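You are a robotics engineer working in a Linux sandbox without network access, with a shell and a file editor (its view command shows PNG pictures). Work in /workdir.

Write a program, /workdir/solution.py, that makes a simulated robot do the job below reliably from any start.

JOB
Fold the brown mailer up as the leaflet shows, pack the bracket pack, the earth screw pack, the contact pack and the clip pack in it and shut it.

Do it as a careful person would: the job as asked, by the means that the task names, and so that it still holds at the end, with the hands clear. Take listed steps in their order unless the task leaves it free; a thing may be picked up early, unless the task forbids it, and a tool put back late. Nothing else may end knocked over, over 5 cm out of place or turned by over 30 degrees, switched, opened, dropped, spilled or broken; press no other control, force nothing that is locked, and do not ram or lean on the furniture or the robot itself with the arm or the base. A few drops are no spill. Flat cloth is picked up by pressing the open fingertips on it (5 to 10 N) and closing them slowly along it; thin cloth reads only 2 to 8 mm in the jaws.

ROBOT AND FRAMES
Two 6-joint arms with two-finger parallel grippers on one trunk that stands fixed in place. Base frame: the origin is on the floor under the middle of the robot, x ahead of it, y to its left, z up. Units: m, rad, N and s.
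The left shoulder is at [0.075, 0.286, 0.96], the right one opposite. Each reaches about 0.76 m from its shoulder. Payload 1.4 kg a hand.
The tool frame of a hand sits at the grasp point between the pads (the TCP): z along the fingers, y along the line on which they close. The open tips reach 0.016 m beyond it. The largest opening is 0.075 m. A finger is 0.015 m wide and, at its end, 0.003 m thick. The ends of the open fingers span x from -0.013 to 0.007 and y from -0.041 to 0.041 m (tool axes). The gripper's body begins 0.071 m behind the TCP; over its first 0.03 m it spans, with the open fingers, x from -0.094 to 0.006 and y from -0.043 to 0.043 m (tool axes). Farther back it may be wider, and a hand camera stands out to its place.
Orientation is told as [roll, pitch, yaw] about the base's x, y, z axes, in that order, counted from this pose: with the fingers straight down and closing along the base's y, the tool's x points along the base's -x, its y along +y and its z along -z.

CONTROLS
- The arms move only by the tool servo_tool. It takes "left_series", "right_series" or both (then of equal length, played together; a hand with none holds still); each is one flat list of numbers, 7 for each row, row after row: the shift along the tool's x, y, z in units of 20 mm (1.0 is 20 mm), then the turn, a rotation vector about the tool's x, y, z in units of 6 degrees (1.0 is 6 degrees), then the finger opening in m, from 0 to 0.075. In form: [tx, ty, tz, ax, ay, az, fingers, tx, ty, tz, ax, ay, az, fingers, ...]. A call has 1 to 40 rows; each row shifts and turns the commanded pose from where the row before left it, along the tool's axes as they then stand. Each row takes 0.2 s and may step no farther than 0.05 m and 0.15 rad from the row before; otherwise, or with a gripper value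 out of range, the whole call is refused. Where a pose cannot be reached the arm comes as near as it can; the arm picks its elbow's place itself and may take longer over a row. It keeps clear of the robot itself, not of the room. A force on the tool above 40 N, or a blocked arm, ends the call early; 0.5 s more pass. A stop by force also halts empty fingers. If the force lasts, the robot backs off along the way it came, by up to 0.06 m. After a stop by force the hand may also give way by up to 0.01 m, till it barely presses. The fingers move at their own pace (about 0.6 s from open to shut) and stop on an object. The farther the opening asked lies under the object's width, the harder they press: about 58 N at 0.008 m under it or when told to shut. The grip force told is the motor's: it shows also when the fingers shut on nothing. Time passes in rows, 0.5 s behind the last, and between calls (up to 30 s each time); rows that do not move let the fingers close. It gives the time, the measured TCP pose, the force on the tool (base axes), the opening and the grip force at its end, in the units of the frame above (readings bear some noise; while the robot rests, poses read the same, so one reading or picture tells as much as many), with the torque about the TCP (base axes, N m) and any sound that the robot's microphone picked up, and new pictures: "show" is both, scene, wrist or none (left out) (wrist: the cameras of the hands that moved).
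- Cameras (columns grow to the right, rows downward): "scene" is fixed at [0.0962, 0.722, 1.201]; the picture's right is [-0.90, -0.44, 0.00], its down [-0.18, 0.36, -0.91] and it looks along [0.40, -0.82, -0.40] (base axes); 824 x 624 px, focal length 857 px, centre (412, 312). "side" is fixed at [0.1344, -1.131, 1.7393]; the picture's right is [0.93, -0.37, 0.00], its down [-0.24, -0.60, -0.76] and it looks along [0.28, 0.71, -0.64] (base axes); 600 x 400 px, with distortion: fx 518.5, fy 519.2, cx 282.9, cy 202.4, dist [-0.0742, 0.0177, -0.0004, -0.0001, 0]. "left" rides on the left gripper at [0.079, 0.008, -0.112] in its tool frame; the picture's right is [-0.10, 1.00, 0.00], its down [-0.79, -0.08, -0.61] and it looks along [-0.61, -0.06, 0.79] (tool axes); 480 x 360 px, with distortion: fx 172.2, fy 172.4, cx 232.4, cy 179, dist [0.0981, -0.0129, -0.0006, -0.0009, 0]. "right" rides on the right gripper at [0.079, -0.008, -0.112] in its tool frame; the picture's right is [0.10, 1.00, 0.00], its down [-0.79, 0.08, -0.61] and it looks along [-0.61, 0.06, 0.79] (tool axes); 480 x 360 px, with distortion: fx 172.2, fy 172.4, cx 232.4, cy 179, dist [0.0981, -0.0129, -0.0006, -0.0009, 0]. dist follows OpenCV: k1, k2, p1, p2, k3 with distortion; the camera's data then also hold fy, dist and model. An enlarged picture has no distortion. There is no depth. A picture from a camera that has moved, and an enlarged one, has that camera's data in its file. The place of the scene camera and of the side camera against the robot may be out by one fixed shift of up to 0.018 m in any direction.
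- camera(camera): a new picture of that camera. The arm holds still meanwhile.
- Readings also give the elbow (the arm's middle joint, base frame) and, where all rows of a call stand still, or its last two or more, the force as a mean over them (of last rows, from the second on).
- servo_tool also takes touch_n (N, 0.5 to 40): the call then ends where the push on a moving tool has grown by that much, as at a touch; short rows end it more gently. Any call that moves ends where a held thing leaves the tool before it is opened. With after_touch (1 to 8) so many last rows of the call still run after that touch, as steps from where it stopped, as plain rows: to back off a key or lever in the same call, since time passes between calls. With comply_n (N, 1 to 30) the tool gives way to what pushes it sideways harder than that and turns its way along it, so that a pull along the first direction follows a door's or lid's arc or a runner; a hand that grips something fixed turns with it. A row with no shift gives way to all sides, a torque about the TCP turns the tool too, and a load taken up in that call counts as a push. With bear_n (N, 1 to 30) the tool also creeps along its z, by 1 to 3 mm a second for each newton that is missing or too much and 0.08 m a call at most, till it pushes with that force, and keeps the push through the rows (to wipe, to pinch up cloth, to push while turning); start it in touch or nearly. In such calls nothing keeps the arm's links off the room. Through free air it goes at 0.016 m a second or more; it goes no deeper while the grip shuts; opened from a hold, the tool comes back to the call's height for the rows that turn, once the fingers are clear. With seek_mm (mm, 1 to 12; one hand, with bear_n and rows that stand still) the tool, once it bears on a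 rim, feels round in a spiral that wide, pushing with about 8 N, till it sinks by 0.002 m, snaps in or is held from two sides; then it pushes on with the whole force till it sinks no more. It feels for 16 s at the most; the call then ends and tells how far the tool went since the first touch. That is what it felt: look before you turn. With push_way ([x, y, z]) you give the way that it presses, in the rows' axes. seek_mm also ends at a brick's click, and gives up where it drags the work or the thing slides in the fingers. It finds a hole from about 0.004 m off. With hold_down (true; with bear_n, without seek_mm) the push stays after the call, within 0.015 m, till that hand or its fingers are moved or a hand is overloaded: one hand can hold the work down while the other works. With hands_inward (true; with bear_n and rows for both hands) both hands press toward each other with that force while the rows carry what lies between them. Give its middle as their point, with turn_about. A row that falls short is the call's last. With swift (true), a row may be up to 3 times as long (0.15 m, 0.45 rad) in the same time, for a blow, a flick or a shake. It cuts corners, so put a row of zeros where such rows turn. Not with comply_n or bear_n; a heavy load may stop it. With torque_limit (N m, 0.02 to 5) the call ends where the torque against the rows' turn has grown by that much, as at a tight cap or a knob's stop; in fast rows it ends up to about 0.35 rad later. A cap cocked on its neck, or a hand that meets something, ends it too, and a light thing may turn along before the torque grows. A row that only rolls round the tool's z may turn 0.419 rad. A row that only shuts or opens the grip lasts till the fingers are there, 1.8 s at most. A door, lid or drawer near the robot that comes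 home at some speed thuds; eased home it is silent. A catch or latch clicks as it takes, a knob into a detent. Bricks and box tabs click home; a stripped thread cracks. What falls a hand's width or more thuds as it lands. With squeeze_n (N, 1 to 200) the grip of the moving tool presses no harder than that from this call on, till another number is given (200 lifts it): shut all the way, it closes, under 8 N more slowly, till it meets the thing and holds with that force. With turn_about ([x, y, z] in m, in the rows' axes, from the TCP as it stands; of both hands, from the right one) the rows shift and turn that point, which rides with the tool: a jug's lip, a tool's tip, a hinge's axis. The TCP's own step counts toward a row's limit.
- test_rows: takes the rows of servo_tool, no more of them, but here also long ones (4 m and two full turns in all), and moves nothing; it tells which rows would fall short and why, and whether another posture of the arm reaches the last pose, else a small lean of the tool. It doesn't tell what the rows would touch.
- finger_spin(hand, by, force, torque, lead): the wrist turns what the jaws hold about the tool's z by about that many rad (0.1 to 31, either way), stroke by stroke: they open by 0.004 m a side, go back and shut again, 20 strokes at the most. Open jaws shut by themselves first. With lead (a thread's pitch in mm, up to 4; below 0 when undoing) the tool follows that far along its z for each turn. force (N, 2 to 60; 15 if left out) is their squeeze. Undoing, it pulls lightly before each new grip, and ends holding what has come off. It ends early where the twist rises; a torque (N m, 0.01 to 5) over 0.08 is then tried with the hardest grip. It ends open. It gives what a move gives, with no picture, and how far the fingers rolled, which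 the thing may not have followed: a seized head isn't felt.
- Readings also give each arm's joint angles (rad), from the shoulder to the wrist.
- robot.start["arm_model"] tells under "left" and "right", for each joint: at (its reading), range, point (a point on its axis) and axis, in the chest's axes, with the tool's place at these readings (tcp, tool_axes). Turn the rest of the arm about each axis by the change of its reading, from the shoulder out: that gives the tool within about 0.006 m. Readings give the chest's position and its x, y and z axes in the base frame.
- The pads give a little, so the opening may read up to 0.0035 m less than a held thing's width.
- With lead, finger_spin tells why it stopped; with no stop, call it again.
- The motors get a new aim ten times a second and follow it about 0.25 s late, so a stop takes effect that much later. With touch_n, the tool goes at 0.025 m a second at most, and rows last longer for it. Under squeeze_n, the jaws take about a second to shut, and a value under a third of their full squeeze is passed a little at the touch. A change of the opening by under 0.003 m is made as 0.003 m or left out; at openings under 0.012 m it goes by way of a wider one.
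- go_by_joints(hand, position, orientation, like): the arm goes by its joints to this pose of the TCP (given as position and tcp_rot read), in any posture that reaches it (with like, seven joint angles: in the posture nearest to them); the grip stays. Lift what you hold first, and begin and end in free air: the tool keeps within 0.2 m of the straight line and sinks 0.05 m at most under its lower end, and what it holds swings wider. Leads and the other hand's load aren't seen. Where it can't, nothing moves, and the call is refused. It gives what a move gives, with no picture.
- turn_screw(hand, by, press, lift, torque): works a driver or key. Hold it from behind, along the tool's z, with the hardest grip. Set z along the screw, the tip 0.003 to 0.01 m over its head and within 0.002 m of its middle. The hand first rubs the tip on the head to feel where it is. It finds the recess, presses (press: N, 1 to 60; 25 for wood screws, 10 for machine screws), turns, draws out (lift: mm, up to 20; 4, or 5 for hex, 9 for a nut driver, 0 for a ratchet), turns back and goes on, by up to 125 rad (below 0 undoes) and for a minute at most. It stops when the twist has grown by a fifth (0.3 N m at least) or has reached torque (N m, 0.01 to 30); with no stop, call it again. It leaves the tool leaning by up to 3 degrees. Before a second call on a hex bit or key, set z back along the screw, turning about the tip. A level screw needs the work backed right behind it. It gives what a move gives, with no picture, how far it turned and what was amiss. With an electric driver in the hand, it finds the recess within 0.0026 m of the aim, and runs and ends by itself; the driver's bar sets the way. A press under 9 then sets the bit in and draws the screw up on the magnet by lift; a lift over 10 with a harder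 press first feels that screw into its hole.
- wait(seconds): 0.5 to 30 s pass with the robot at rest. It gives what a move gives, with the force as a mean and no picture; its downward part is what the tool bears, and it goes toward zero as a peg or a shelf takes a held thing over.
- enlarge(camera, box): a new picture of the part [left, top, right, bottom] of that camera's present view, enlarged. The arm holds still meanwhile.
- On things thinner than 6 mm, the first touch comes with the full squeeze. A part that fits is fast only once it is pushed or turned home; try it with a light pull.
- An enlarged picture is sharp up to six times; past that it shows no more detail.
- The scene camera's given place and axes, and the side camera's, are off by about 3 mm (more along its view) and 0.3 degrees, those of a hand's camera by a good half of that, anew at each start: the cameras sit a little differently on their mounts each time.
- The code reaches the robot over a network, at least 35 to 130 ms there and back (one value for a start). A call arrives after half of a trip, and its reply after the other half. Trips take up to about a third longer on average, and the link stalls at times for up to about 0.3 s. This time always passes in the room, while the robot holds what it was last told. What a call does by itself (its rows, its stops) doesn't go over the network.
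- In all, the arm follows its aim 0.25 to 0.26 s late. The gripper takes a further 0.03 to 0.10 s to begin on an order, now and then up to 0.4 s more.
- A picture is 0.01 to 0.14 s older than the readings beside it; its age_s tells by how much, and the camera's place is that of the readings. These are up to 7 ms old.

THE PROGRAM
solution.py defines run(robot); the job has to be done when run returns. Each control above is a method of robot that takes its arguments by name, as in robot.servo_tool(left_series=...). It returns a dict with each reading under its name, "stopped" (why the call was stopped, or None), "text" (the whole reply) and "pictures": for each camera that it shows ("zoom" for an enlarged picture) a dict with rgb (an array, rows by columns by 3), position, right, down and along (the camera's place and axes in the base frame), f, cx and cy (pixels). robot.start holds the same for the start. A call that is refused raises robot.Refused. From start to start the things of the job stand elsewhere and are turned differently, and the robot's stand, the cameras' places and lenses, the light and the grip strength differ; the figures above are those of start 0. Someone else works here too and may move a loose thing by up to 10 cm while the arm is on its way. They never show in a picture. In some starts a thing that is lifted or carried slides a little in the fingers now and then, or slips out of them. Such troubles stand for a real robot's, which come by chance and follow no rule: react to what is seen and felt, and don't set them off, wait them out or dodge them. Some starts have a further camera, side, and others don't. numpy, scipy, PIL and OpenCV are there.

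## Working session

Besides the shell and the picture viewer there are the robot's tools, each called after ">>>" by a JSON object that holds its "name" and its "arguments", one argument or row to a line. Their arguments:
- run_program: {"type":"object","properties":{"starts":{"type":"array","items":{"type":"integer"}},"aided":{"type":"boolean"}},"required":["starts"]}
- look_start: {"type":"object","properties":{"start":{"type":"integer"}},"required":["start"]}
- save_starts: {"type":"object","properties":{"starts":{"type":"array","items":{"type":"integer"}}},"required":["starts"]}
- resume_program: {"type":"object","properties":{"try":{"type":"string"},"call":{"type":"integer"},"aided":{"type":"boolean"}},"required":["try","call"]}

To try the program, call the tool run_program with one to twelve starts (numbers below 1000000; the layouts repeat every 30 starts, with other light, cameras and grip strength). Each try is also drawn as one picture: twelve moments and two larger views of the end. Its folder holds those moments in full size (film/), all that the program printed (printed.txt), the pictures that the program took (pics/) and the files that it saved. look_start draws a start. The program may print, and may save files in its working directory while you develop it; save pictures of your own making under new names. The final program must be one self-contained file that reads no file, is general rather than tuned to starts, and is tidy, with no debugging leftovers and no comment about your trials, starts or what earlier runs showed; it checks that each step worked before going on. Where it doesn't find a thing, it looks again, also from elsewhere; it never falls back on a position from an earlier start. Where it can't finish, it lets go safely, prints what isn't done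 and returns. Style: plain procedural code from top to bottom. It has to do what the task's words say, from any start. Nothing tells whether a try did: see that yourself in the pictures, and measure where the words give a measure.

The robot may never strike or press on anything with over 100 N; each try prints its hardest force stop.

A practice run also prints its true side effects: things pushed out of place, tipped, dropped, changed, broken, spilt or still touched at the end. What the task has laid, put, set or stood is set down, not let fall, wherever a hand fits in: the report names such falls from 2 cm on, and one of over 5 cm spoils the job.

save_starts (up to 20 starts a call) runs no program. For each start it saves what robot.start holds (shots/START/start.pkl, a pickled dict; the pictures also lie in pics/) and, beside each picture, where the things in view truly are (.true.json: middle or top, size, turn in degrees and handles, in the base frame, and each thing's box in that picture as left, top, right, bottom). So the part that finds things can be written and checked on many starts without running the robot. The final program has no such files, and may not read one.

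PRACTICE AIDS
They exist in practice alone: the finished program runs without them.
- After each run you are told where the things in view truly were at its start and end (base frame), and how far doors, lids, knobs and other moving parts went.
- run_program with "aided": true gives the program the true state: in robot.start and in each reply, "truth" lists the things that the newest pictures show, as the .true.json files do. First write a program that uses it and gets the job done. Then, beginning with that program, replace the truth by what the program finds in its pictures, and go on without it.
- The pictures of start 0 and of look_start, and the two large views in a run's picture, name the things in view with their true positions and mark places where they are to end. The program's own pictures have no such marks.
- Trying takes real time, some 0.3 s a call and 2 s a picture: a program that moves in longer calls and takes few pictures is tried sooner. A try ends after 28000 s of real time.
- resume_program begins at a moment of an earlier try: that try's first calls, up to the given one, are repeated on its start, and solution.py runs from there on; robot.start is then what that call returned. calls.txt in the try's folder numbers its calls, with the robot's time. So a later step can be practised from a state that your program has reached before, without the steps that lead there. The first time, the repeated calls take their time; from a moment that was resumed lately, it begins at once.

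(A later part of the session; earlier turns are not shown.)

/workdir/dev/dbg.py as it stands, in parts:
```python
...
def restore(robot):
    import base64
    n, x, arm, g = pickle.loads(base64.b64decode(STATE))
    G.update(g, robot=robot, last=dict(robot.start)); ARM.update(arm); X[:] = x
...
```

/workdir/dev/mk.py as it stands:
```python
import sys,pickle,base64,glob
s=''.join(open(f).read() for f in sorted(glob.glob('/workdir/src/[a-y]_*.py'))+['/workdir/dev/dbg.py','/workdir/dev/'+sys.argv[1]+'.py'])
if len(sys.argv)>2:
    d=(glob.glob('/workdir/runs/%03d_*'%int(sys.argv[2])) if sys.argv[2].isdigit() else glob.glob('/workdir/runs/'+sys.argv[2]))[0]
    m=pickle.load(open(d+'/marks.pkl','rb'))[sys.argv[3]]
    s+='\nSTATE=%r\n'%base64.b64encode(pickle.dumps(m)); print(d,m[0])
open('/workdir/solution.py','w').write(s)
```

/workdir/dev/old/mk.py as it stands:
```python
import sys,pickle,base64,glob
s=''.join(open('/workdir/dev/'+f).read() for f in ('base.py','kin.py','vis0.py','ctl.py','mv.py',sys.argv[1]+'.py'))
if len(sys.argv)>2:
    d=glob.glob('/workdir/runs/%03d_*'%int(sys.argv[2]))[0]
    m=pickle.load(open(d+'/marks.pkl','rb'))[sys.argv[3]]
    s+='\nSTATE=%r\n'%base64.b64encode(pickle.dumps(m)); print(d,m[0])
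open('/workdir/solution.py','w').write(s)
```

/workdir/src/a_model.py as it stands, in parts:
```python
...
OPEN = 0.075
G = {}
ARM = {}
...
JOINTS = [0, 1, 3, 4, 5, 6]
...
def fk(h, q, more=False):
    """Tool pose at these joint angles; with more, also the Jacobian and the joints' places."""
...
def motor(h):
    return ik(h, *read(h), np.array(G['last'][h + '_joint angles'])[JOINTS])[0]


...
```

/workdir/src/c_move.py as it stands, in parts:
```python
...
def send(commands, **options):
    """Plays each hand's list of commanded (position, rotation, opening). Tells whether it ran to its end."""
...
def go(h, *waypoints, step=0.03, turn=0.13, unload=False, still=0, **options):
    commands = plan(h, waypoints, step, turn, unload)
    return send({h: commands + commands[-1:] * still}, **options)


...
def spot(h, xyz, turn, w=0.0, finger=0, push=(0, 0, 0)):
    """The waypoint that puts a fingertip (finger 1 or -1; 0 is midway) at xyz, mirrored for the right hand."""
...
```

>>> {"name": "run_program", "arguments": {
  "starts": [20],
  "aided": true
}}

```text
start 20: the program ran to its end; ended at 221 s after 154 calls; force stops 3, the hardest at 49 N; side effects: none; picture: runs/025_start20/film.png
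truly, at the start (base frame, m): brown mailer middle [0.391, 0.021, 0.741], turned -93.0 degrees; bracket pack middle [0.426, 0.355, 0.752], turned -137.0 degrees; brown mailer inside top [0.395, 0.021, 0.743], turned -93.0 degrees; earth screw pack middle [0.582, 0.207, 0.749], turned -159.0 degrees; contact pack middle [0.422, -0.367, 0.75], turned -88.0 degrees; clip pack middle [0.504, -0.269, 0.749], turned 121.0 degrees; brown mailer left front ear middle [0.306, 0.153, 0.741], turned to -0.0 degrees (shut 90.0, open 0.0); brown mailer front wall middle [0.298, 0.026, 0.741], turned to 0.0 degrees (shut 90.0, open 0.0); brown mailer left outer wall middle [0.398, 0.156, 0.741], turned to 0.0 degrees (shut 90.0, open 0.0); brown mailer right front ear middle [0.293, -0.101, 0.741], turned to -0.0 degrees (shut 90.0, open 0.0); brown mailer left wall top middle [0.399, 0.191, 0.741], turned to 0.0 degrees (shut 90.0, open 0.0); brown mailer right outer wall middle [0.384, -0.113, 0.741], turned to 0.0 degrees (shut 90.0, open 0.0); brown mailer right wall top middle [0.383, -0.148, 0.741], turned to 0.0 degrees (shut 90.0, open 0.0); brown mailer left inner wall middle [0.401, 0.225, 0.741], turned to 0.0 degrees (shut 90.0, open 0.0); brown mailer right inner wall middle [0.381, -0.182, 0.741], turned to 0.0 degrees (shut 90.0, open 0.0); brown mailer left back ear middle [0.489, 0.144, 0.741], turned to 0.0 degrees (shut 90.0, open 0.0)
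truly, at the end (base frame, m): brown mailer middle [0.409, 0.021, 0.742], turned -92.0 degrees; bracket pack middle [0.426, 0.355, 0.752], turned -137.0 degrees; brown mailer inside top [0.413, 0.021, 0.743], turned -92.0 degrees; earth screw pack middle [0.582, 0.207, 0.749], turned -159.0 degrees; contact pack middle [0.422, -0.367, 0.75], turned -88.0 degrees; clip pack middle [0.504, -0.269, 0.749], turned 121.0 degrees; brown mailer front wall middle [0.346, 0.023, 0.773], turned to 86.4 degrees (shut 90.0, open 0.0); brown mailer left front ear middle [0.346, 0.15, 0.771], turned to -9.9 degrees (shut 90.0, open 0.0); brown mailer left outer wall middle [0.414, 0.156, 0.742], turned to 0.1 degrees (shut 90.0, open 0.0); brown mailer left wall top middle [0.416, 0.191, 0.742], turned to -0.0 degrees (shut 90.0, open 0.0); brown mailer left inner wall middle [0.417, 0.225, 0.742], turned to -0.0 degrees (shut 90.0, open 0.0); brown mailer left back ear middle [0.506, 0.145, 0.742], turned to 0.0 degrees (shut 90.0, open 0.0); brown mailer back wall middle [0.502, 0.017, 0.742], turned to -0.0 degrees (shut 90.0, open 0.0); brown mailer right front ear middle [0.336, -0.103, 0.771], turned to -9.9 degrees (shut 90.0, open 0.0); brown mailer right outer wall middle [0.404, -0.114, 0.742], turned to 0.1 degrees (shut 90.0, open 0.0); brown mailer right wall top middle [0.403, -0.149, 0.742], turned to 0.0 degrees (shut 90.0, open 0.0)
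truly, parts that move: brown mailer left front ear turns from 90 (shut) to 0 (open) degrees: -0 at the start, -26.7 to 0.1 on the way, -9.9 at the end; brown mailer front wall turns from 90 (shut) to 0 (open) degrees: 0 at the start, -0.3 to 147.1 on the way, 86.4 at the end; brown mailer left outer wall turns from 90 (shut) to 0 (open) degrees: 0 at the start, 0 to 0.1 on the way, 0.1 at the end; brown mailer right front ear turns from 90 (shut) to 0 (open) degrees: -0 at the start, -26.7 to -0 on the way, -9.9 at the end; brown mailer left wall top turns from 90 (shut) to 0 (open) degrees: 0 at the start, 0 to 0 on the way, -0 at the end; brown mailer right outer wall turns from 90 (shut) to 0 (open) degrees: 0 at the start, 0 to 0.1 on the way, 0.1 at the end; brown mailer right wall top turns from 90 (shut) to 0 (open) degrees: 0 at the start, 0 to 0 on the way, 0 at the end; brown mailer left inner wall turns from 90 (shut) to 0 (open) degrees: 0 at the start, 0 to 0 on the way, -0 at the end
=140 lfea=-10 rfea=-10 | 396 25 0 a-2 t0 
40 l [-26.7  70.6   2.1] e [-11   5  -3] w14.6 fwa=143 lfea=-13 rfea=-13 | 396 25 0 a-2 t0 
open l [-27.9  71.    7.3] e [0 0 0] w19.0 fwa=135 lfea=-4 rfea=-4 | 397 25 0 a-2 t0  STOP t: 180.8 left_position: [0.3674, 0.1005, 0.7633] left_tcp_rot: [-0.784, -0.213, -1.292] left_contact_force: [-0.8, 0.2, 2.5] left_wrist_torque: [-0.2, -0.31, -0.03] left_gripper_width: 0.019 left_gras
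back l [-14.3  66.7   4.9] e [1 2 0] w74.4 fwa=83 lfea=-4 rfea=-4 | 403 23 0 a-2 t0 
done l [-18.   67.7  92.8] e [-3  3  1] w74.7 fwa=83 lfea=-4 rfea=-4 | 403 23 1 a-2 t0 
 look#17 l True 0.81 moved [-6.7  0.8 -0.1] fwa=83/83 lfea=-0/-4 rfea=0/-4
MARK f4 130
 look#18 l True 0.80 moved [-0.9  0.5 -0. ] fwa=83/83 lfea=-0/-4 rfea=0/-4
above l [-15.7  63.3  73.5] e [ 0 -1  1] w74.7 fwa=83 lfea=-4 rfea=-4 | 403 23 1 a-2 t0 
down l [-16.9  63.6   3.3] e [-1 -1 -1] w74.6 fwa=83 lfea=-4 rfea=-4 | 403 23 0 a-2 t0 
squeeze l [-18.4  63.9   2.9] e [ 4 -1 -2] w58.6 fwa=83 lfea=-4 rfea=-4 | 403 23 0 a-2 t0 
12 l [-16.7  64.6   2.6] e [ 1 -1 -2] w52.0 fwa=92 lfea=-4 rfea=-4 | 402 23 0 a-2 t0 
21 l [-14.4  63.9   2.5] e [ 3 -2 -3] w45.6 fwa=105 lfea=-4 rfea=-4 | 402 23 0 a-2 t0 
30 l [-13.1  64.1   2.2] e [ 4 -1 -4] w38.7 fwa=118 lfea=-4 rfea=-4 | 402 23 0 a-2 t0 
39 l [-12.7  63.9   1.6] e [ 5 -2 -6] w29.0 fwa=135 lfea=-4 rfea=-4 | 402 23 0 a-2 t0 
40 l [-16.6  64.1   2. ] e [ 1 -2 -5] w21.3 fwa=143 lfea=-18 rfea=-18 | 402 23 0 a-2 t0 
40 l [-20.2  62.5   8.4] e [0 0 0] w17.9 fwa=146 lfea=-23 rfea=-23 | 403 23 0 a-2 t0  STOP t: 208.1 left_position: [0.3817, 0.0926, 0.7639] left_tcp_rot: [-0.731, -0.246, -1.319] left_contact_force: [0.4, 1.2, 7.6] left_wrist_torque: [-0.33, -0.71, -0.1] left_gripper_width: 0.0179 left_gras
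40 l [-20.7  62.6   6.1] e [-5 -3  1] w13.0 fwa=147 lfea=-24 rfea=-24 | 405 22 0 a-2 t0 
40 l [-22.2  60.6  12. ] e [0 0 0] w11.8 fwa=146 lfea=-27 rfea=-27 | 406 22 0 a-2 t0  STOP t: 211.4 left_position: [0.3819, 0.0906, 0.7657] left_tcp_rot: [-0.733, -0.227, -1.293] left_contact_force: [0.0, 1.4, 6.9] left_wrist_torque: [-0.35, -0.58, -0.09] left_gripper_width: 0.0118 left_gra
open l [-20.1  61.6   3.6] e [-5 -6 -2] w73.5 fwa=86 lfea=-10 rfea=-10 | 407 21 0 a-2 t0 
back l [-22.   61.8   5. ] e [-7 -5  0] w74.0 fwa=86 lfea=-10 rfea=-10 | 407 21 0 a-2 t0 
done l [-14.2  53.3 104.1] e [  0 -12  10] w74.5 fwa=86 lfea=-10 rfea=-10 | 409 21 1 a-2 t0 
 look#19 l True 0.79 moved [-6.1  1.5 -0.1] fwa=86/86 lfea=-0/-10 rfea=0/-10
MARK f5 154
```

```bash
cd /workdir; cut -c1-150 runs/025_start20/printed.txt | head -120; grep -i -B1 -A1 stop runs/025_start20/calls.txt | cut -c1-250 | head -20
```

```text
 look#0 r True 0.84 moved [-4.8  7.9 -0.5] 
 look#1 r True 0.89 moved [ 1.4 -3.1  2.6] 
 look#2 r True 0.82 moved [ 1.1  0.5 -2.8] 
 look#3 r True 0.96 moved [-0.7  2.7  1. ] 
 look#4 l True 0.91 moved [8.6 2.9 0.3] 
 look#5 l True 0.90 moved [ 0.1 -0.1  1.4] 
 look#6 l True 0.91 moved [ 2.2 -0.3 -1.9] 
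 look#7 l True 0.97 moved [-0.2 -0.9 -0.6] 
MARK cal 19
 look#8 l True 0.86 moved [ 0.6  0.4 -0.9] 
above l [-48.1  62.   12.6] e [ 6 -3  2] w75.0  | 391 21 0 a-3 t0 
down l [-52.9  64.2   7. ] e [-1 -1  2] w74.6  | 391 21 1 a-3 t0 
squeeze l [-68.4  65.9   1.5] e [-8  1 -1] w58.5  | 391 21 1 a-3 t0 
6 l [-70.9  66.1   0.4] e [-15   1  -3] w50.4  | 391 21 1 a-3 t0 
15 l [-66.5  64.3   3.9] e [-10  -1  -1] w40.8  | 391 21 1 a-3 t0 
24 l [-65.1  64.6   3.3] e [-10  -1  -2] w33.1  | 391 22 1 a-3 t0 
33 l [-63.9  64.5   2.9] e [-9 -1 -4] w25.0  | 391 22 1 a-3 t0 
42 l [-63.2  64.8   1.9] e [-8  0 -5] w16.3  | 391 22 1 a-3 t0 
44 l [-62.8  65.    1.3] e [-8  0 -7] w6.2  | 391 22 1 a-3 t0 
44 l [-62.3  65.    0.4] e [-8  0 -6] w0.0  | 390 22 1 a-3 t0 
open l [-62.7  64.8   3. ] e [-9 -1 -2] w73.3  | 392 22 1 a-3 t0 
back l [-65.2  64.8   5.4] e [-11   0   1] w73.8  | 392 22 1 a-3 t0 
done l [-50.1  63.3  93.8] e [ 2 -2  2] w74.6  | 393 22 1 a-3 t0 
 look#9 l True 0.93 moved [-1.6  1.5  0.8] 
MARK f0 41
 look#10 l True 0.81 moved [ 0.5 -2.  -0.8] 
above l [-50.8  64.5   9.9] e [ 2  1 -2] w74.6  | 393 22 1 a-3 t0 
down l [-55.2  67.9   4.9] e [-3  3  1] w74.2  | 393 22 1 a-3 t0 
squeeze l [-63.5  69.2   1.6] e [-8  4 -1] w65.7  | 390 23 1 a-3 t0 
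6 l [-62.7  69.8   0.6] e [-11   4  -2] w65.5 fwa=10 | 390 23 1 a-3 t0 
15 l [-61.6  68.6   3.7] e [-8  3  0] w61.7 fwa=20 | 390 23 1 a-3 t0 
24 l [-62.4  69.    3.5] e [-9  4 -1] w59.0 fwa=28 | 390 23 1 a-3 t0 
33 l [-60.9  69.3   2.9] e [-9  4 -1] w59.0 fwa=36 | 390 23 1 a-3 t0 
42 l [-59.8  69.    2.2] e [-8  4 -2] w59.0 fwa=45 | 390 23 1 a-3 t0 
44 l [-59.8  68.9   2. ] e [-8  4 -2] w58.9 fwa=47 | 390 23 1 a-3 t0 
44 l [-59.8  68.9   2. ] e [-8  4 -2] w58.9 fwa=47 | 390 23 1 a-3 t0 
open l [-60.1  69.    2.8] e [-7  3 -2] w73.7 fwa=21 | 390 23 1 a-3 t0 
back l [-62.3  68.3   4.8] e [-9  3  1] w74.4 fwa=21 | 390 23 1 a-3 t0 
done l [-50.5  64.9  95.2] e [1 0 3] w75.0 fwa=21 | 391 23 1 a-3 t0 
 look#11 l True 0.94 moved [1.  1.7 0.3] fwa=20/21
MARK f1 63
 look#12 l True 0.91 moved [ 0.4 -2.1 -0.5] fwa=20/21
above l [-47.8  64.6  32.9] e [ 1 -2  1] w75.0 fwa=21 | 391 23 1 a-3 t0 
down l [-54.9  66.7   3.1] e [-6  2 -1] w74.9 fwa=21 | 391 23 1 a-3 t0 
squeeze l [-56.3  68.3   0.8] e [-4  4 -3] w67.2 fwa=21 | 391 23 1 a-3 t0 
9 l [-56.3  68.5   0.8] e [-7  4 -3] w64.6 fwa=32 | 391 23 1 a-3 t0 
18 l [-54.3  67.7   3.4] e [-4  3 -1] w61.5 fwa=43 | 391 23 1 a-3 t0 
27 l [-54.3  68.1   3. ] e [-5  3 -2] w59.3 fwa=52 | 391 23 1 a-3 t0 
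36 l [-56.4  68.7   2.9] e [-6  3 -2] w55.8 fwa=60 | 392 23 1 a-3 t0 
44 l [-55.7  69.4   2.3] e [-7  4 -2] w55.4 fwa=68 | 392 23 1 a-3 t0 
44 l [-55.8  69.4   2.3] e [-7  4 -2] w55.4 fwa=68 | 392 23 1 a-3 t0 
open l [-55.6  69.4   3.1] e [-6  4 -2] w73.5 fwa=36 | 392 23 1 a-3 t0 
back l [-57.9  68.9   5.1] e [-8  3  1] w74.1 fwa=36 | 392 23 1 a-2 t0 
done l [-46.2  64.5  94.8] e [ 3 -1  3] w74.6 fwa=36 | 392 23 1 a-3 t0 
 look#13 l True 0.91 moved [-0.4  1.7  0.6] fwa=35/36
MARK f2 85
 look#14 l True 0.87 moved [-0.2  0.3 -0.4] fwa=34/36
above l [-44.4  66.4  44.3] e [-4  1 -3] w74.6 fwa=36 | 392 23 1 a-3 t0 
down l [-47.4  66.4   3.9] e [-5  1  0] w74.5 fwa=36 | 392 23 0 a-3 t0 
squeeze l [-50.2  67.8   2.6] e [-1  3 -2] w58.1 fwa=47 | 392 23 0 a-2 t0 
11 l [-47.6  67.7   2.5] e [-3  2 -2] w51.5 fwa=64 | 392 23 0 a-2 t0 
20 l [-44.6  66.8   3.2] e [ 0  2 -3] w43.2 fwa=80 | 392 23 0 a-2 t0 
29 l [-43.9  67.1   2.9] e [ 1  2 -4] w33.5 fwa=98 | 392 23 0 a-2 t0 
38 l [-43.7  67.    2.1] e [ 1  2 -5] w24.6 fwa=113 | 392 23 0 a-2 t0 
44 l [-43.5  66.9   1.5] e [ 1  2 -6] w14.0 fwa=127 | 392 23 0 a-2 t0 
44 l [-47.8  67.4   1.8] e [-4  2 -6] w5.5 fwa=134 | 392 23 0 a-2 t0 
open l [-49.5  68.6   6.6] e [0 0 0] w13.4 fwa=127 | 392 23 0 a-2 t0  STOP t: 150.1 left_position: [0.3468, 0.0949, 0.7601] left_tcp_rot: [-0.833, -0.
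back l [-47.8  68.5   4.2] e [-4  4  0] w74.0 fwa=74 | 396 25 1 a-2 t0 
done l [-41.6  72.   81.6] e [  0   8 -10] w74.7 fwa=74 | 396 25 1 a-2 t0 
 look#15 l True 0.86 moved [-1.9 -1.6  0.1] fwa=73/74
MARK f3 107
 look#16 l True 0.88 moved [ 0.6 -3.  -0.1] fwa=74/74
above l [-13.2  66.4  71.1] e [ 1 -2  1] w74.7 fwa=74 | 396 25 1 a-2 t0 
down l [-19.1  69.4   3. ] e [-4  4 -1] w74.6 fwa=74 | 396 25 0 a-2 t0 
squeeze l [-21.3  70.    2.1] e [ 1  5 -2] w58.8 fwa=76 | 396 25 0 a-2 t0 
12 l [-18.7  69.7   2.2] e [-1  4 -2] w52.3 fwa=90 | 396 25 0 a-2 t0 
21 l [-16.4  69.5   2.5] e [ 1  4 -3] w45.6 fwa=104 | 396 25 0 a-2 t0 
30 l [-15.   69.3   2.4] e [ 2  4 -4] w38.6 fwa=116 | 396 25 0 a-2 t0 
39 l [-14.8  69.6   1.9] e [ 3  4 -5] w30.6 fwa=130 | 396 25 0 a-2 t0 
40 l [-18.2  69.4   2.1] e [-1  4 -4] w23.1 fwa=137 lfea=-5 rfea=-5 | 396 25 0 a-2 t0 
40 l [-26.3  70.3   2.2] e [-9  5 -4] w16.4 fwa=140 lfea=-10 rfea=-10 | 396 25 0 a-2 t0 
40 l [-26.7  70.6   2.1] e [-11   5  -3] w14.6 fwa=143 lfea=-13 rfea=-13 | 396 25 0 a-2 t0 
open l [-27.9  71.    7.3] e [0 0 0] w19.0 fwa=135 lfea=-4 rfea=-4 | 397 25 0 a-2 t0  STOP t: 180.8 left_position: [0.3674, 0.1005, 0.7633] left_tcp_r
back l [-14.3  66.7   4.9] e [1 2 0] w74.4 fwa=83 lfea=-4 rfea=-4 | 403 23 0 a-2 t0 
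done l [-18.   67.7  92.8] e [-3  3  1] w74.7 fwa=83 lfea=-4 rfea=-4 | 403 23 1 a-2 t0 
 look#17 l True 0.81 moved [-6.7  0.8 -0.1] fwa=83/83 lfea=-0/-4 rfea=0/-4
MARK f4 130
 look#18 l True 0.80 moved [-0.9  0.5 -0. ] fwa=83/83 lfea=-0/-4 rfea=0/-4
above l [-15.7  63.3  73.5] e [ 0 -1  1] w74.7 fwa=83 lfea=-4 rfea=-4 | 403 23 1 a-2 t0 
down l [-16.9  63.6   3.3] e [-1 -1 -1] w74.6 fwa=83 lfea=-4 rfea=-4 | 403 23 0 a-2 t0 
squeeze l [-18.4  63.9   2.9] e [ 4 -1 -2] w58.6 fwa=83 lfea=-4 rfea=-4 | 403 23 0 a-2 t0 
12 l [-16.7  64.6   2.6] e [ 1 -1 -2] w52.0 fwa=92 lfea=-4 rfea=-4 | 402 23 0 a-2 t0 
21 l [-14.4  63.9   2.5] e [ 3 -2 -3] w45.6 fwa=105 lfea=-4 rfea=-4 | 402 23 0 a-2 t0 
30 l [-13.1  64.1   2.2] e [ 4 -1 -4] w38.7 fwa=118 lfea=-4 rfea=-4 | 402 23 0 a-2 t0 
39 l [-12.7  63.9   1.6] e [ 5 -2 -6] w29.0 fwa=135 lfea=-4 rfea=-4 | 402 23 0 a-2 t0 
40 l [-16.6  64.1   2. ] e [ 1 -2 -5] w21.3 fwa=143 lfea=-18 rfea=-18 | 402 23 0 a-2 t0 
40 l [-20.2  62.5   8.4] e [0 0 0] w17.9 fwa=146 lfea=-23 rfea=-23 | 403 23 0 a-2 t0  STOP t: 208.1 left_position: [0.3817, 0.0926, 0.7639] left_tcp_r
40 l [-20.7  62.6   6.1] e [-5 -3  1] w13.0 fwa=147 lfea=-24 rfea=-24 | 405 22 0 a-2 t0 
40 l [-22.2  60.6  12. ] e [0 0 0] w11.8 fwa=146 lfea=-27 rfea=-27 | 406 22 0 a-2 t0  STOP t: 211.4 left_position: [0.3819, 0.0906, 0.7657] left_tcp_r
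open l [-20.1  61.6   3.6] e [-5 -6 -2] w73.5 fwa=86 lfea=-10 rfea=-10 | 407 21 0 a-2 t0 
back l [-22.   61.8   5. ] e [-7 -5  0] w74.0 fwa=86 lfea=-10 rfea=-10 | 407 21 0 a-2 t0 
done l [-14.2  53.3 104.1] e [  0 -12  10] w74.5 fwa=86 lfea=-10 rfea=-10 | 409 21 1 a-2 t0 
 look#19 l True 0.79 moved [-6.1  1.5 -0.1] fwa=86/86 lfea=-0/-10 rfea=0/-10
MARK f5 154
```

```bash
cd /workdir
cat > dev/e14.py <<'E'
def run(robot):
    restore(robot); h='left'; D=[]
    go(h,spot(h,(-10,65,60),(-22,0,-90),OPEN),still=2); q0=ARM[h]['q'].copy()
    def to(d,n=1):
        send({h:[(*fk(h,q0+d),OPEN)]*n}); D.append((G['last']['t'],d*np.ones(6),motor(h)-q0,np.array(G['last'][h+'_joint angles'])[JOINTS]-q0))
    to(-.06,3)
    for d in np.arange(-.056,.0601,.004): to(d)
    to(.06,10)
    for d in np.arange(.056,-.0601,-.004): to(d)
    for d in (.06,-.06,.06,-.06): to(d,1); to(d,5)
    for k in range(3):
        for d in (.05,-.05):
            send({h:[(*fk(h,q0+x),OPEN) for x in np.linspace(-d,d,(4,10,25)[k])[:-1]]+[(*fk(h,q0+d),OPEN)]}); D.append((G['last']['t'],d*np.ones(6),motor(h)-q0,motor(h)-q0))
    for t,d,q,j in D: print('%.1f %4.0f'%(t,d[0]*1000),(q*1000).round().astype(int),((d-q)*1000).round().astype(int))
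E
cd dev; python mk.py e14 25 cal
```

```text
/workdir/runs/025_start20 19
```

>>> {"name": "resume_program", "arguments": {
  "try": "025_start20",
  "call": 19,
  "aided": true
}}

```text
start 20: the program ran to its end; ended at 125 s after 77 calls; force stops 0; side effects: none; picture: runs/026_start20/film.png
truly, at the start (base frame, m): brown mailer middle [0.391, 0.021, 0.741], turned -93.0 degrees; bracket pack middle [0.426, 0.355, 0.752], turned -137.0 degrees; brown mailer inside top [0.395, 0.021, 0.743], turned -93.0 degrees; earth screw pack middle [0.582, 0.207, 0.749], turned -159.0 degrees; contact pack middle [0.422, -0.367, 0.75], turned -88.0 degrees; clip pack middle [0.504, -0.269, 0.749], turned 121.0 degrees; brown mailer left front ear middle [0.306, 0.153, 0.741], turned to -0.0 degrees (shut 90.0, open 0.0); brown mailer front wall middle [0.298, 0.026, 0.741], turned to 0.0 degrees (shut 90.0, open 0.0); brown mailer left outer wall middle [0.398, 0.156, 0.741], turned to 0.0 degrees (shut 90.0, open 0.0); brown mailer right front ear middle [0.293, -0.101, 0.741], turned to -0.0 degrees (shut 90.0, open 0.0); brown mailer left wall top middle [0.399, 0.191, 0.741], turned to 0.0 degrees (shut 90.0, open 0.0); brown mailer right outer wall middle [0.384, -0.113, 0.741], turned to 0.0 degrees (shut 90.0, open 0.0); brown mailer right wall top middle [0.383, -0.148, 0.741], turned to 0.0 degrees (shut 90.0, open 0.0); brown mailer left inner wall middle [0.401, 0.225, 0.741], turned to 0.0 degrees (shut 90.0, open 0.0); brown mailer right inner wall middle [0.381, -0.182, 0.741], turned to 0.0 degrees (shut 90.0, open 0.0); brown mailer left back ear middle [0.489, 0.144, 0.741], turned to 0.0 degrees (shut 90.0, open 0.0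)
truly, at the end (base frame, m): brown mailer middle [0.391, 0.021, 0.741], turned -93.0 degrees; bracket pack middle [0.426, 0.355, 0.752], turned -137.0 degrees; brown mailer inside top [0.395, 0.021, 0.743], turned -93.0 degrees; earth screw pack middle [0.582, 0.207, 0.749], turned -159.0 degrees; contact pack middle [0.422, -0.367, 0.75], turned -88.0 degrees; clip pack middle [0.504, -0.269, 0.749], turned 121.0 degrees; brown mailer left outer wall middle [0.398, 0.156, 0.741], turned to 0.0 degrees (shut 90.0, open 0.0); brown mailer left back ear middle [0.489, 0.144, 0.741], turned to 0.0 degrees (shut 90.0, open 0.0); brown mailer left wall top middle [0.399, 0.191, 0.741], turned to 0.0 degrees (shut 90.0, open 0.0); brown mailer back wall middle [0.484, 0.017, 0.741], turned to -0.0 degrees (shut 90.0, open 0.0); brown mailer left front ear middle [0.306, 0.153, 0.741], turned to -0.0 degrees (shut 90.0, open 0.0); brown mailer front wall middle [0.298, 0.026, 0.741], turned to 0.0 degrees (shut 90.0, open 0.0); brown mailer left inner wall middle [0.401, 0.225, 0.741], turned to 0.0 degrees (shut 90.0, open 0.0); brown mailer left lid wing middle [0.582, 0.128, 0.741], turned to 0.0 degrees (shut 90.0, open 0.0); brown mailer lid middle [0.575, 0.012, 0.741], turned to -0.0 degrees (shut 90.0, open 0.0); brown mailer right outer wall middle [0.384, -0.113, 0.741], turned to 0.0 degrees (shut 90.0, open 0.0)
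truly, parts that move: brown mailer left front ear turns from 90 (shut) to 0 (open) degrees: -0 at the start, -0 to -0 on the way, -0 at the end; brown mailer front wall turns from 90 (shut) to 0 (open) degrees: 0 at the start, 0 to 0 on the way, 0 at the end; brown mailer left outer wall turns from 90 (shut) to 0 (open) degrees: 0 at the start, 0 to 0 on the way, 0 at the end; brown mailer right front ear turns from 90 (shut) to 0 (open) degrees: -0 at the start, -0 to -0 on the way, -0 at the end; brown mailer left wall top turns from 90 (shut) to 0 (open) degrees: 0 at the start, 0 to 0 on the way, 0 at the end; brown mailer right outer wall turns from 90 (shut) to 0 (open) degrees: 0 at the start, 0 to 0 on the way, 0 at the end; brown mailer right wall top turns from 90 (shut) to 0 (open) degrees: 0 at the start, 0 to 0 on the way, 0 at the end; brown mailer left inner wall turns from 90 (shut) to 0 (open) degrees: 0 at the start, 0 to 0 on the way, 0 at the end
 47 39 43 52] [ 4 14  9 17 13  4]
70.2   52 [51 42 47 39 43 53] [ 1 10  5 13  9 -1]
71.0   48 [48 42 47 39 41 51] [ 0  6  1  9  7 -3]
71.8   44 [46 43 47 38 41 51] [-2  1 -3  6  3 -7]
72.7   40 [46 42 47 37 42 51] [ -6  -2  -7   3  -2 -11]
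73.5   36 [43 42 47 35 40 51] [ -7  -6 -11   1  -4 -15]
74.3   32 [44 41 47 36 42 45] [-12  -9 -15  -4 -10 -13]
75.2   28 [38 40 46 37 41 42] [-10 -12 -18  -9 -13 -14]
76.0   24 [35 39 46 36 40 41] [-11 -15 -22 -12 -16 -17]
76.8   20 [30 40 40 36 39 30] [-10 -20 -20 -16 -19 -10]
77.6   16 [25 38 41 31 35 30] [ -9 -22 -25 -15 -19 -14]
78.4   12 [24 39 27 31 34 25] [-12 -27 -15 -19 -22 -13]
79.5    8 [16 38 28 21 30 23] [ -8 -30 -20 -13 -22 -15]
80.3    4 [15 37 22 21 30 18] [-11 -33 -18 -17 -26 -14]
81.1    0 [ 9 37 17 22 22 10] [ -9 -37 -17 -22 -22 -10]
81.9   -4 [ 8 29 17 15 20  8] [-12 -33 -21 -19 -24 -12]
82.7   -8 [ 0 27 11 10 14  8] [ -8 -35 -19 -18 -22 -16]
83.6  -12 [ 0 23  9  6 15  3] [-12 -35 -21 -18 -27 -15]
84.4  -16 [-9 18  7  4  6 -5] [ -7 -34 -23 -20 -22 -11]
85.2  -20 [ -9  16  -2   6   2 -11] [-11 -36 -18 -26 -22  -9]
86.1  -24 [-17   5  -2 -10  -4 -11] [ -7 -29 -22 -14 -20 -13]
87.0  -28 [-20   4  -6 -11  -7 -20] [ -8 -32 -22 -17 -21  -8]
87.8  -32 [-21  -1  -8 -15  -8 -20] [-11 -31 -24 -17 -24 -12]
88.6  -36 [-27  -4  -8 -18 -11 -25] [ -9 -32 -28 -18 -25 -11]
89.4  -40 [-31  -3 -22 -16 -18 -31] [ -9 -37 -18 -24 -22  -9]
90.2  -44 [-36  -9 -25 -20 -22 -34] [ -8 -35 -19 -24 -22 -10]
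91.0  -48 [-38 -14 -27 -29 -26 -36] [-10 -34 -21 -19 -22 -12]
92.1  -52 [-43 -18 -36 -32 -32 -42] [ -9 -34 -16 -20 -20 -10]
92.9  -56 [-43 -24 -34 -40 -33 -43] [-13 -32 -22 -16 -23 -13]
93.8  -60 [-52 -26 -40 -41 -40 -51] [ -8 -34 -20 -19 -20  -9]
95.0   60 [52 38 57 36 37 37] [ 8 22  3 24 23 23]
96.6   60 [53 39 59 38 43 49] [ 7 21  1 22 17 11]
97.8  -60 [-56 -33 -47 -36 -28 -44] [ -4 -27 -13 -24 -32 -16]
99.5  -60 [-57 -34 -47 -39 -41 -48] [ -3 -26 -13 -21 -19 -12]
100.8   60 [49 44 58 33 36 42] [11 16  2 27 24 18]
102.5   60 [51 45 57 35 44 47] [ 9 15  3 25 16 13]
103.7  -60 [-57 -33 -39 -45 -31 -43] [ -3 -27 -21 -15 -29 -17]
105.3  -60 [-57 -35 -39 -47 -40 -48] [ -3 -25 -21 -13 -20 -12]
106.7   50 [44 29 47 20 25 36] [ 6 21  3 30 25 14]
108.1  -50 [-43 -28 -25 -32 -19 -33] [ -7 -22 -25 -18 -31 -17]
110.8   50 [39 28 37 29 27 34] [11 22 13 21 23 16]
113.4  -50 [-41 -19 -25 -34 -25 -36] [ -9 -31 -25 -16 -25 -14]
119.0   50 [41 30 39 26 30 38] [ 9 20 11 24 20 12]
124.6  -50 [-40 -17 -28 -28 -25 -37] [-10 -33 -22 -22 -25 -13]
```

```bash
cd /workdir; head -34 runs/026_start20/printed.txt
```

```text
40.7  -60 [-57 -37 -33 -45 -40 -50] [ -3 -23 -27 -15 -20 -10]
41.5  -56 [-58 -37 -33 -46 -43 -51] [  2 -19 -23 -10 -13  -5]
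42.4  -52 [-54 -37 -35 -44 -42 -51] [  2 -15 -17  -8 -10  -1]
43.2  -48 [-53 -37 -34 -45 -41 -50] [  5 -11 -14  -3  -7   2]
44.0  -44 [-51 -35 -36 -43 -42 -50] [ 7 -9 -8 -1 -2  6]
44.8  -40 [-47 -36 -34 -45 -40 -48] [ 7 -4 -6  5  0  8]
45.6  -36 [-46 -34 -36 -43 -41 -47] [10 -2  0  7  5 11]
46.6  -32 [-40 -35 -34 -44 -40 -44] [ 8  3  2 12  8 12]
47.4  -28 [-39 -35 -34 -45 -42 -39] [11  7  6 17 14 11]
48.2  -24 [-32 -35 -34 -44 -39 -32] [ 8 11 10 20 15  8]
49.0  -20 [-31 -35 -29 -44 -40 -28] [11 15  9 24 20  8]
49.8  -16 [-25 -34 -30 -39 -34 -26] [ 9 18 14 23 18 10]
50.6  -12 [-20 -33 -26 -37 -29 -22] [ 8 21 14 25 17 10]
51.5   -8 [-18 -32 -17 -35 -25 -19] [10 24  9 27 17 11]
52.3   -4 [-12 -28 -14 -32 -19 -15] [ 8 24 10 28 15 11]
53.2   -0 [ -7 -25 -11 -28 -16 -12] [ 7 25 11 28 16 12]
54.0    4 [ -3 -18  -9 -21 -13  -4] [ 7 22 13 25 17  8]
54.8    8 [  1 -17  -1 -21 -10   2] [ 7 25  9 29 18  6]
55.7   12 [  3 -16   7 -18  -9   2] [ 9 28  5 30 21 10]
56.5   16 [ 7 -6  7 -8 -7  6] [ 9 22  9 24 23 10]
57.4   20 [11 -6 13 -5  1 11] [ 9 26  7 25 19  9]
58.2   24 [14  1 13  0  4 11] [10 23 11 24 20 13]
59.0   28 [17  4 15  2  4 19] [11 24 13 26 24  9]
59.8   32 [23 12 19  7 13 20] [ 9 20 13 25 19 12]
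60.6   36 [23 13 24 10 14 25] [13 23 12 26 22 11]
61.5   40 [32 17 29 11 21 30] [ 8 23 11 29 19 10]
62.3   44 [37 20 33 16 24 37] [ 7 24 11 28 20  7]
63.1   48 [40 25 35 22 31 37] [ 8 23 13 26 17 11]
64.1   52 [41 27 45 22 32 43] [11 25  7 30 20  9]
65.0   56 [47 36 46 32 36 43] [ 9 20 10 24 20 13]
66.0   60 [52 41 47 38 44 53] [ 8 19 13 22 16  7]
68.6   60 [52 42 48 39 43 52] [ 8 18 12 21 17  8]
69.4   56 [52 42 47 39 43 52] [ 4 14  9 17 13  4]
70.2   52 [51 42 47 39 43 53] [ 1 10  5 13  9 -1]
```

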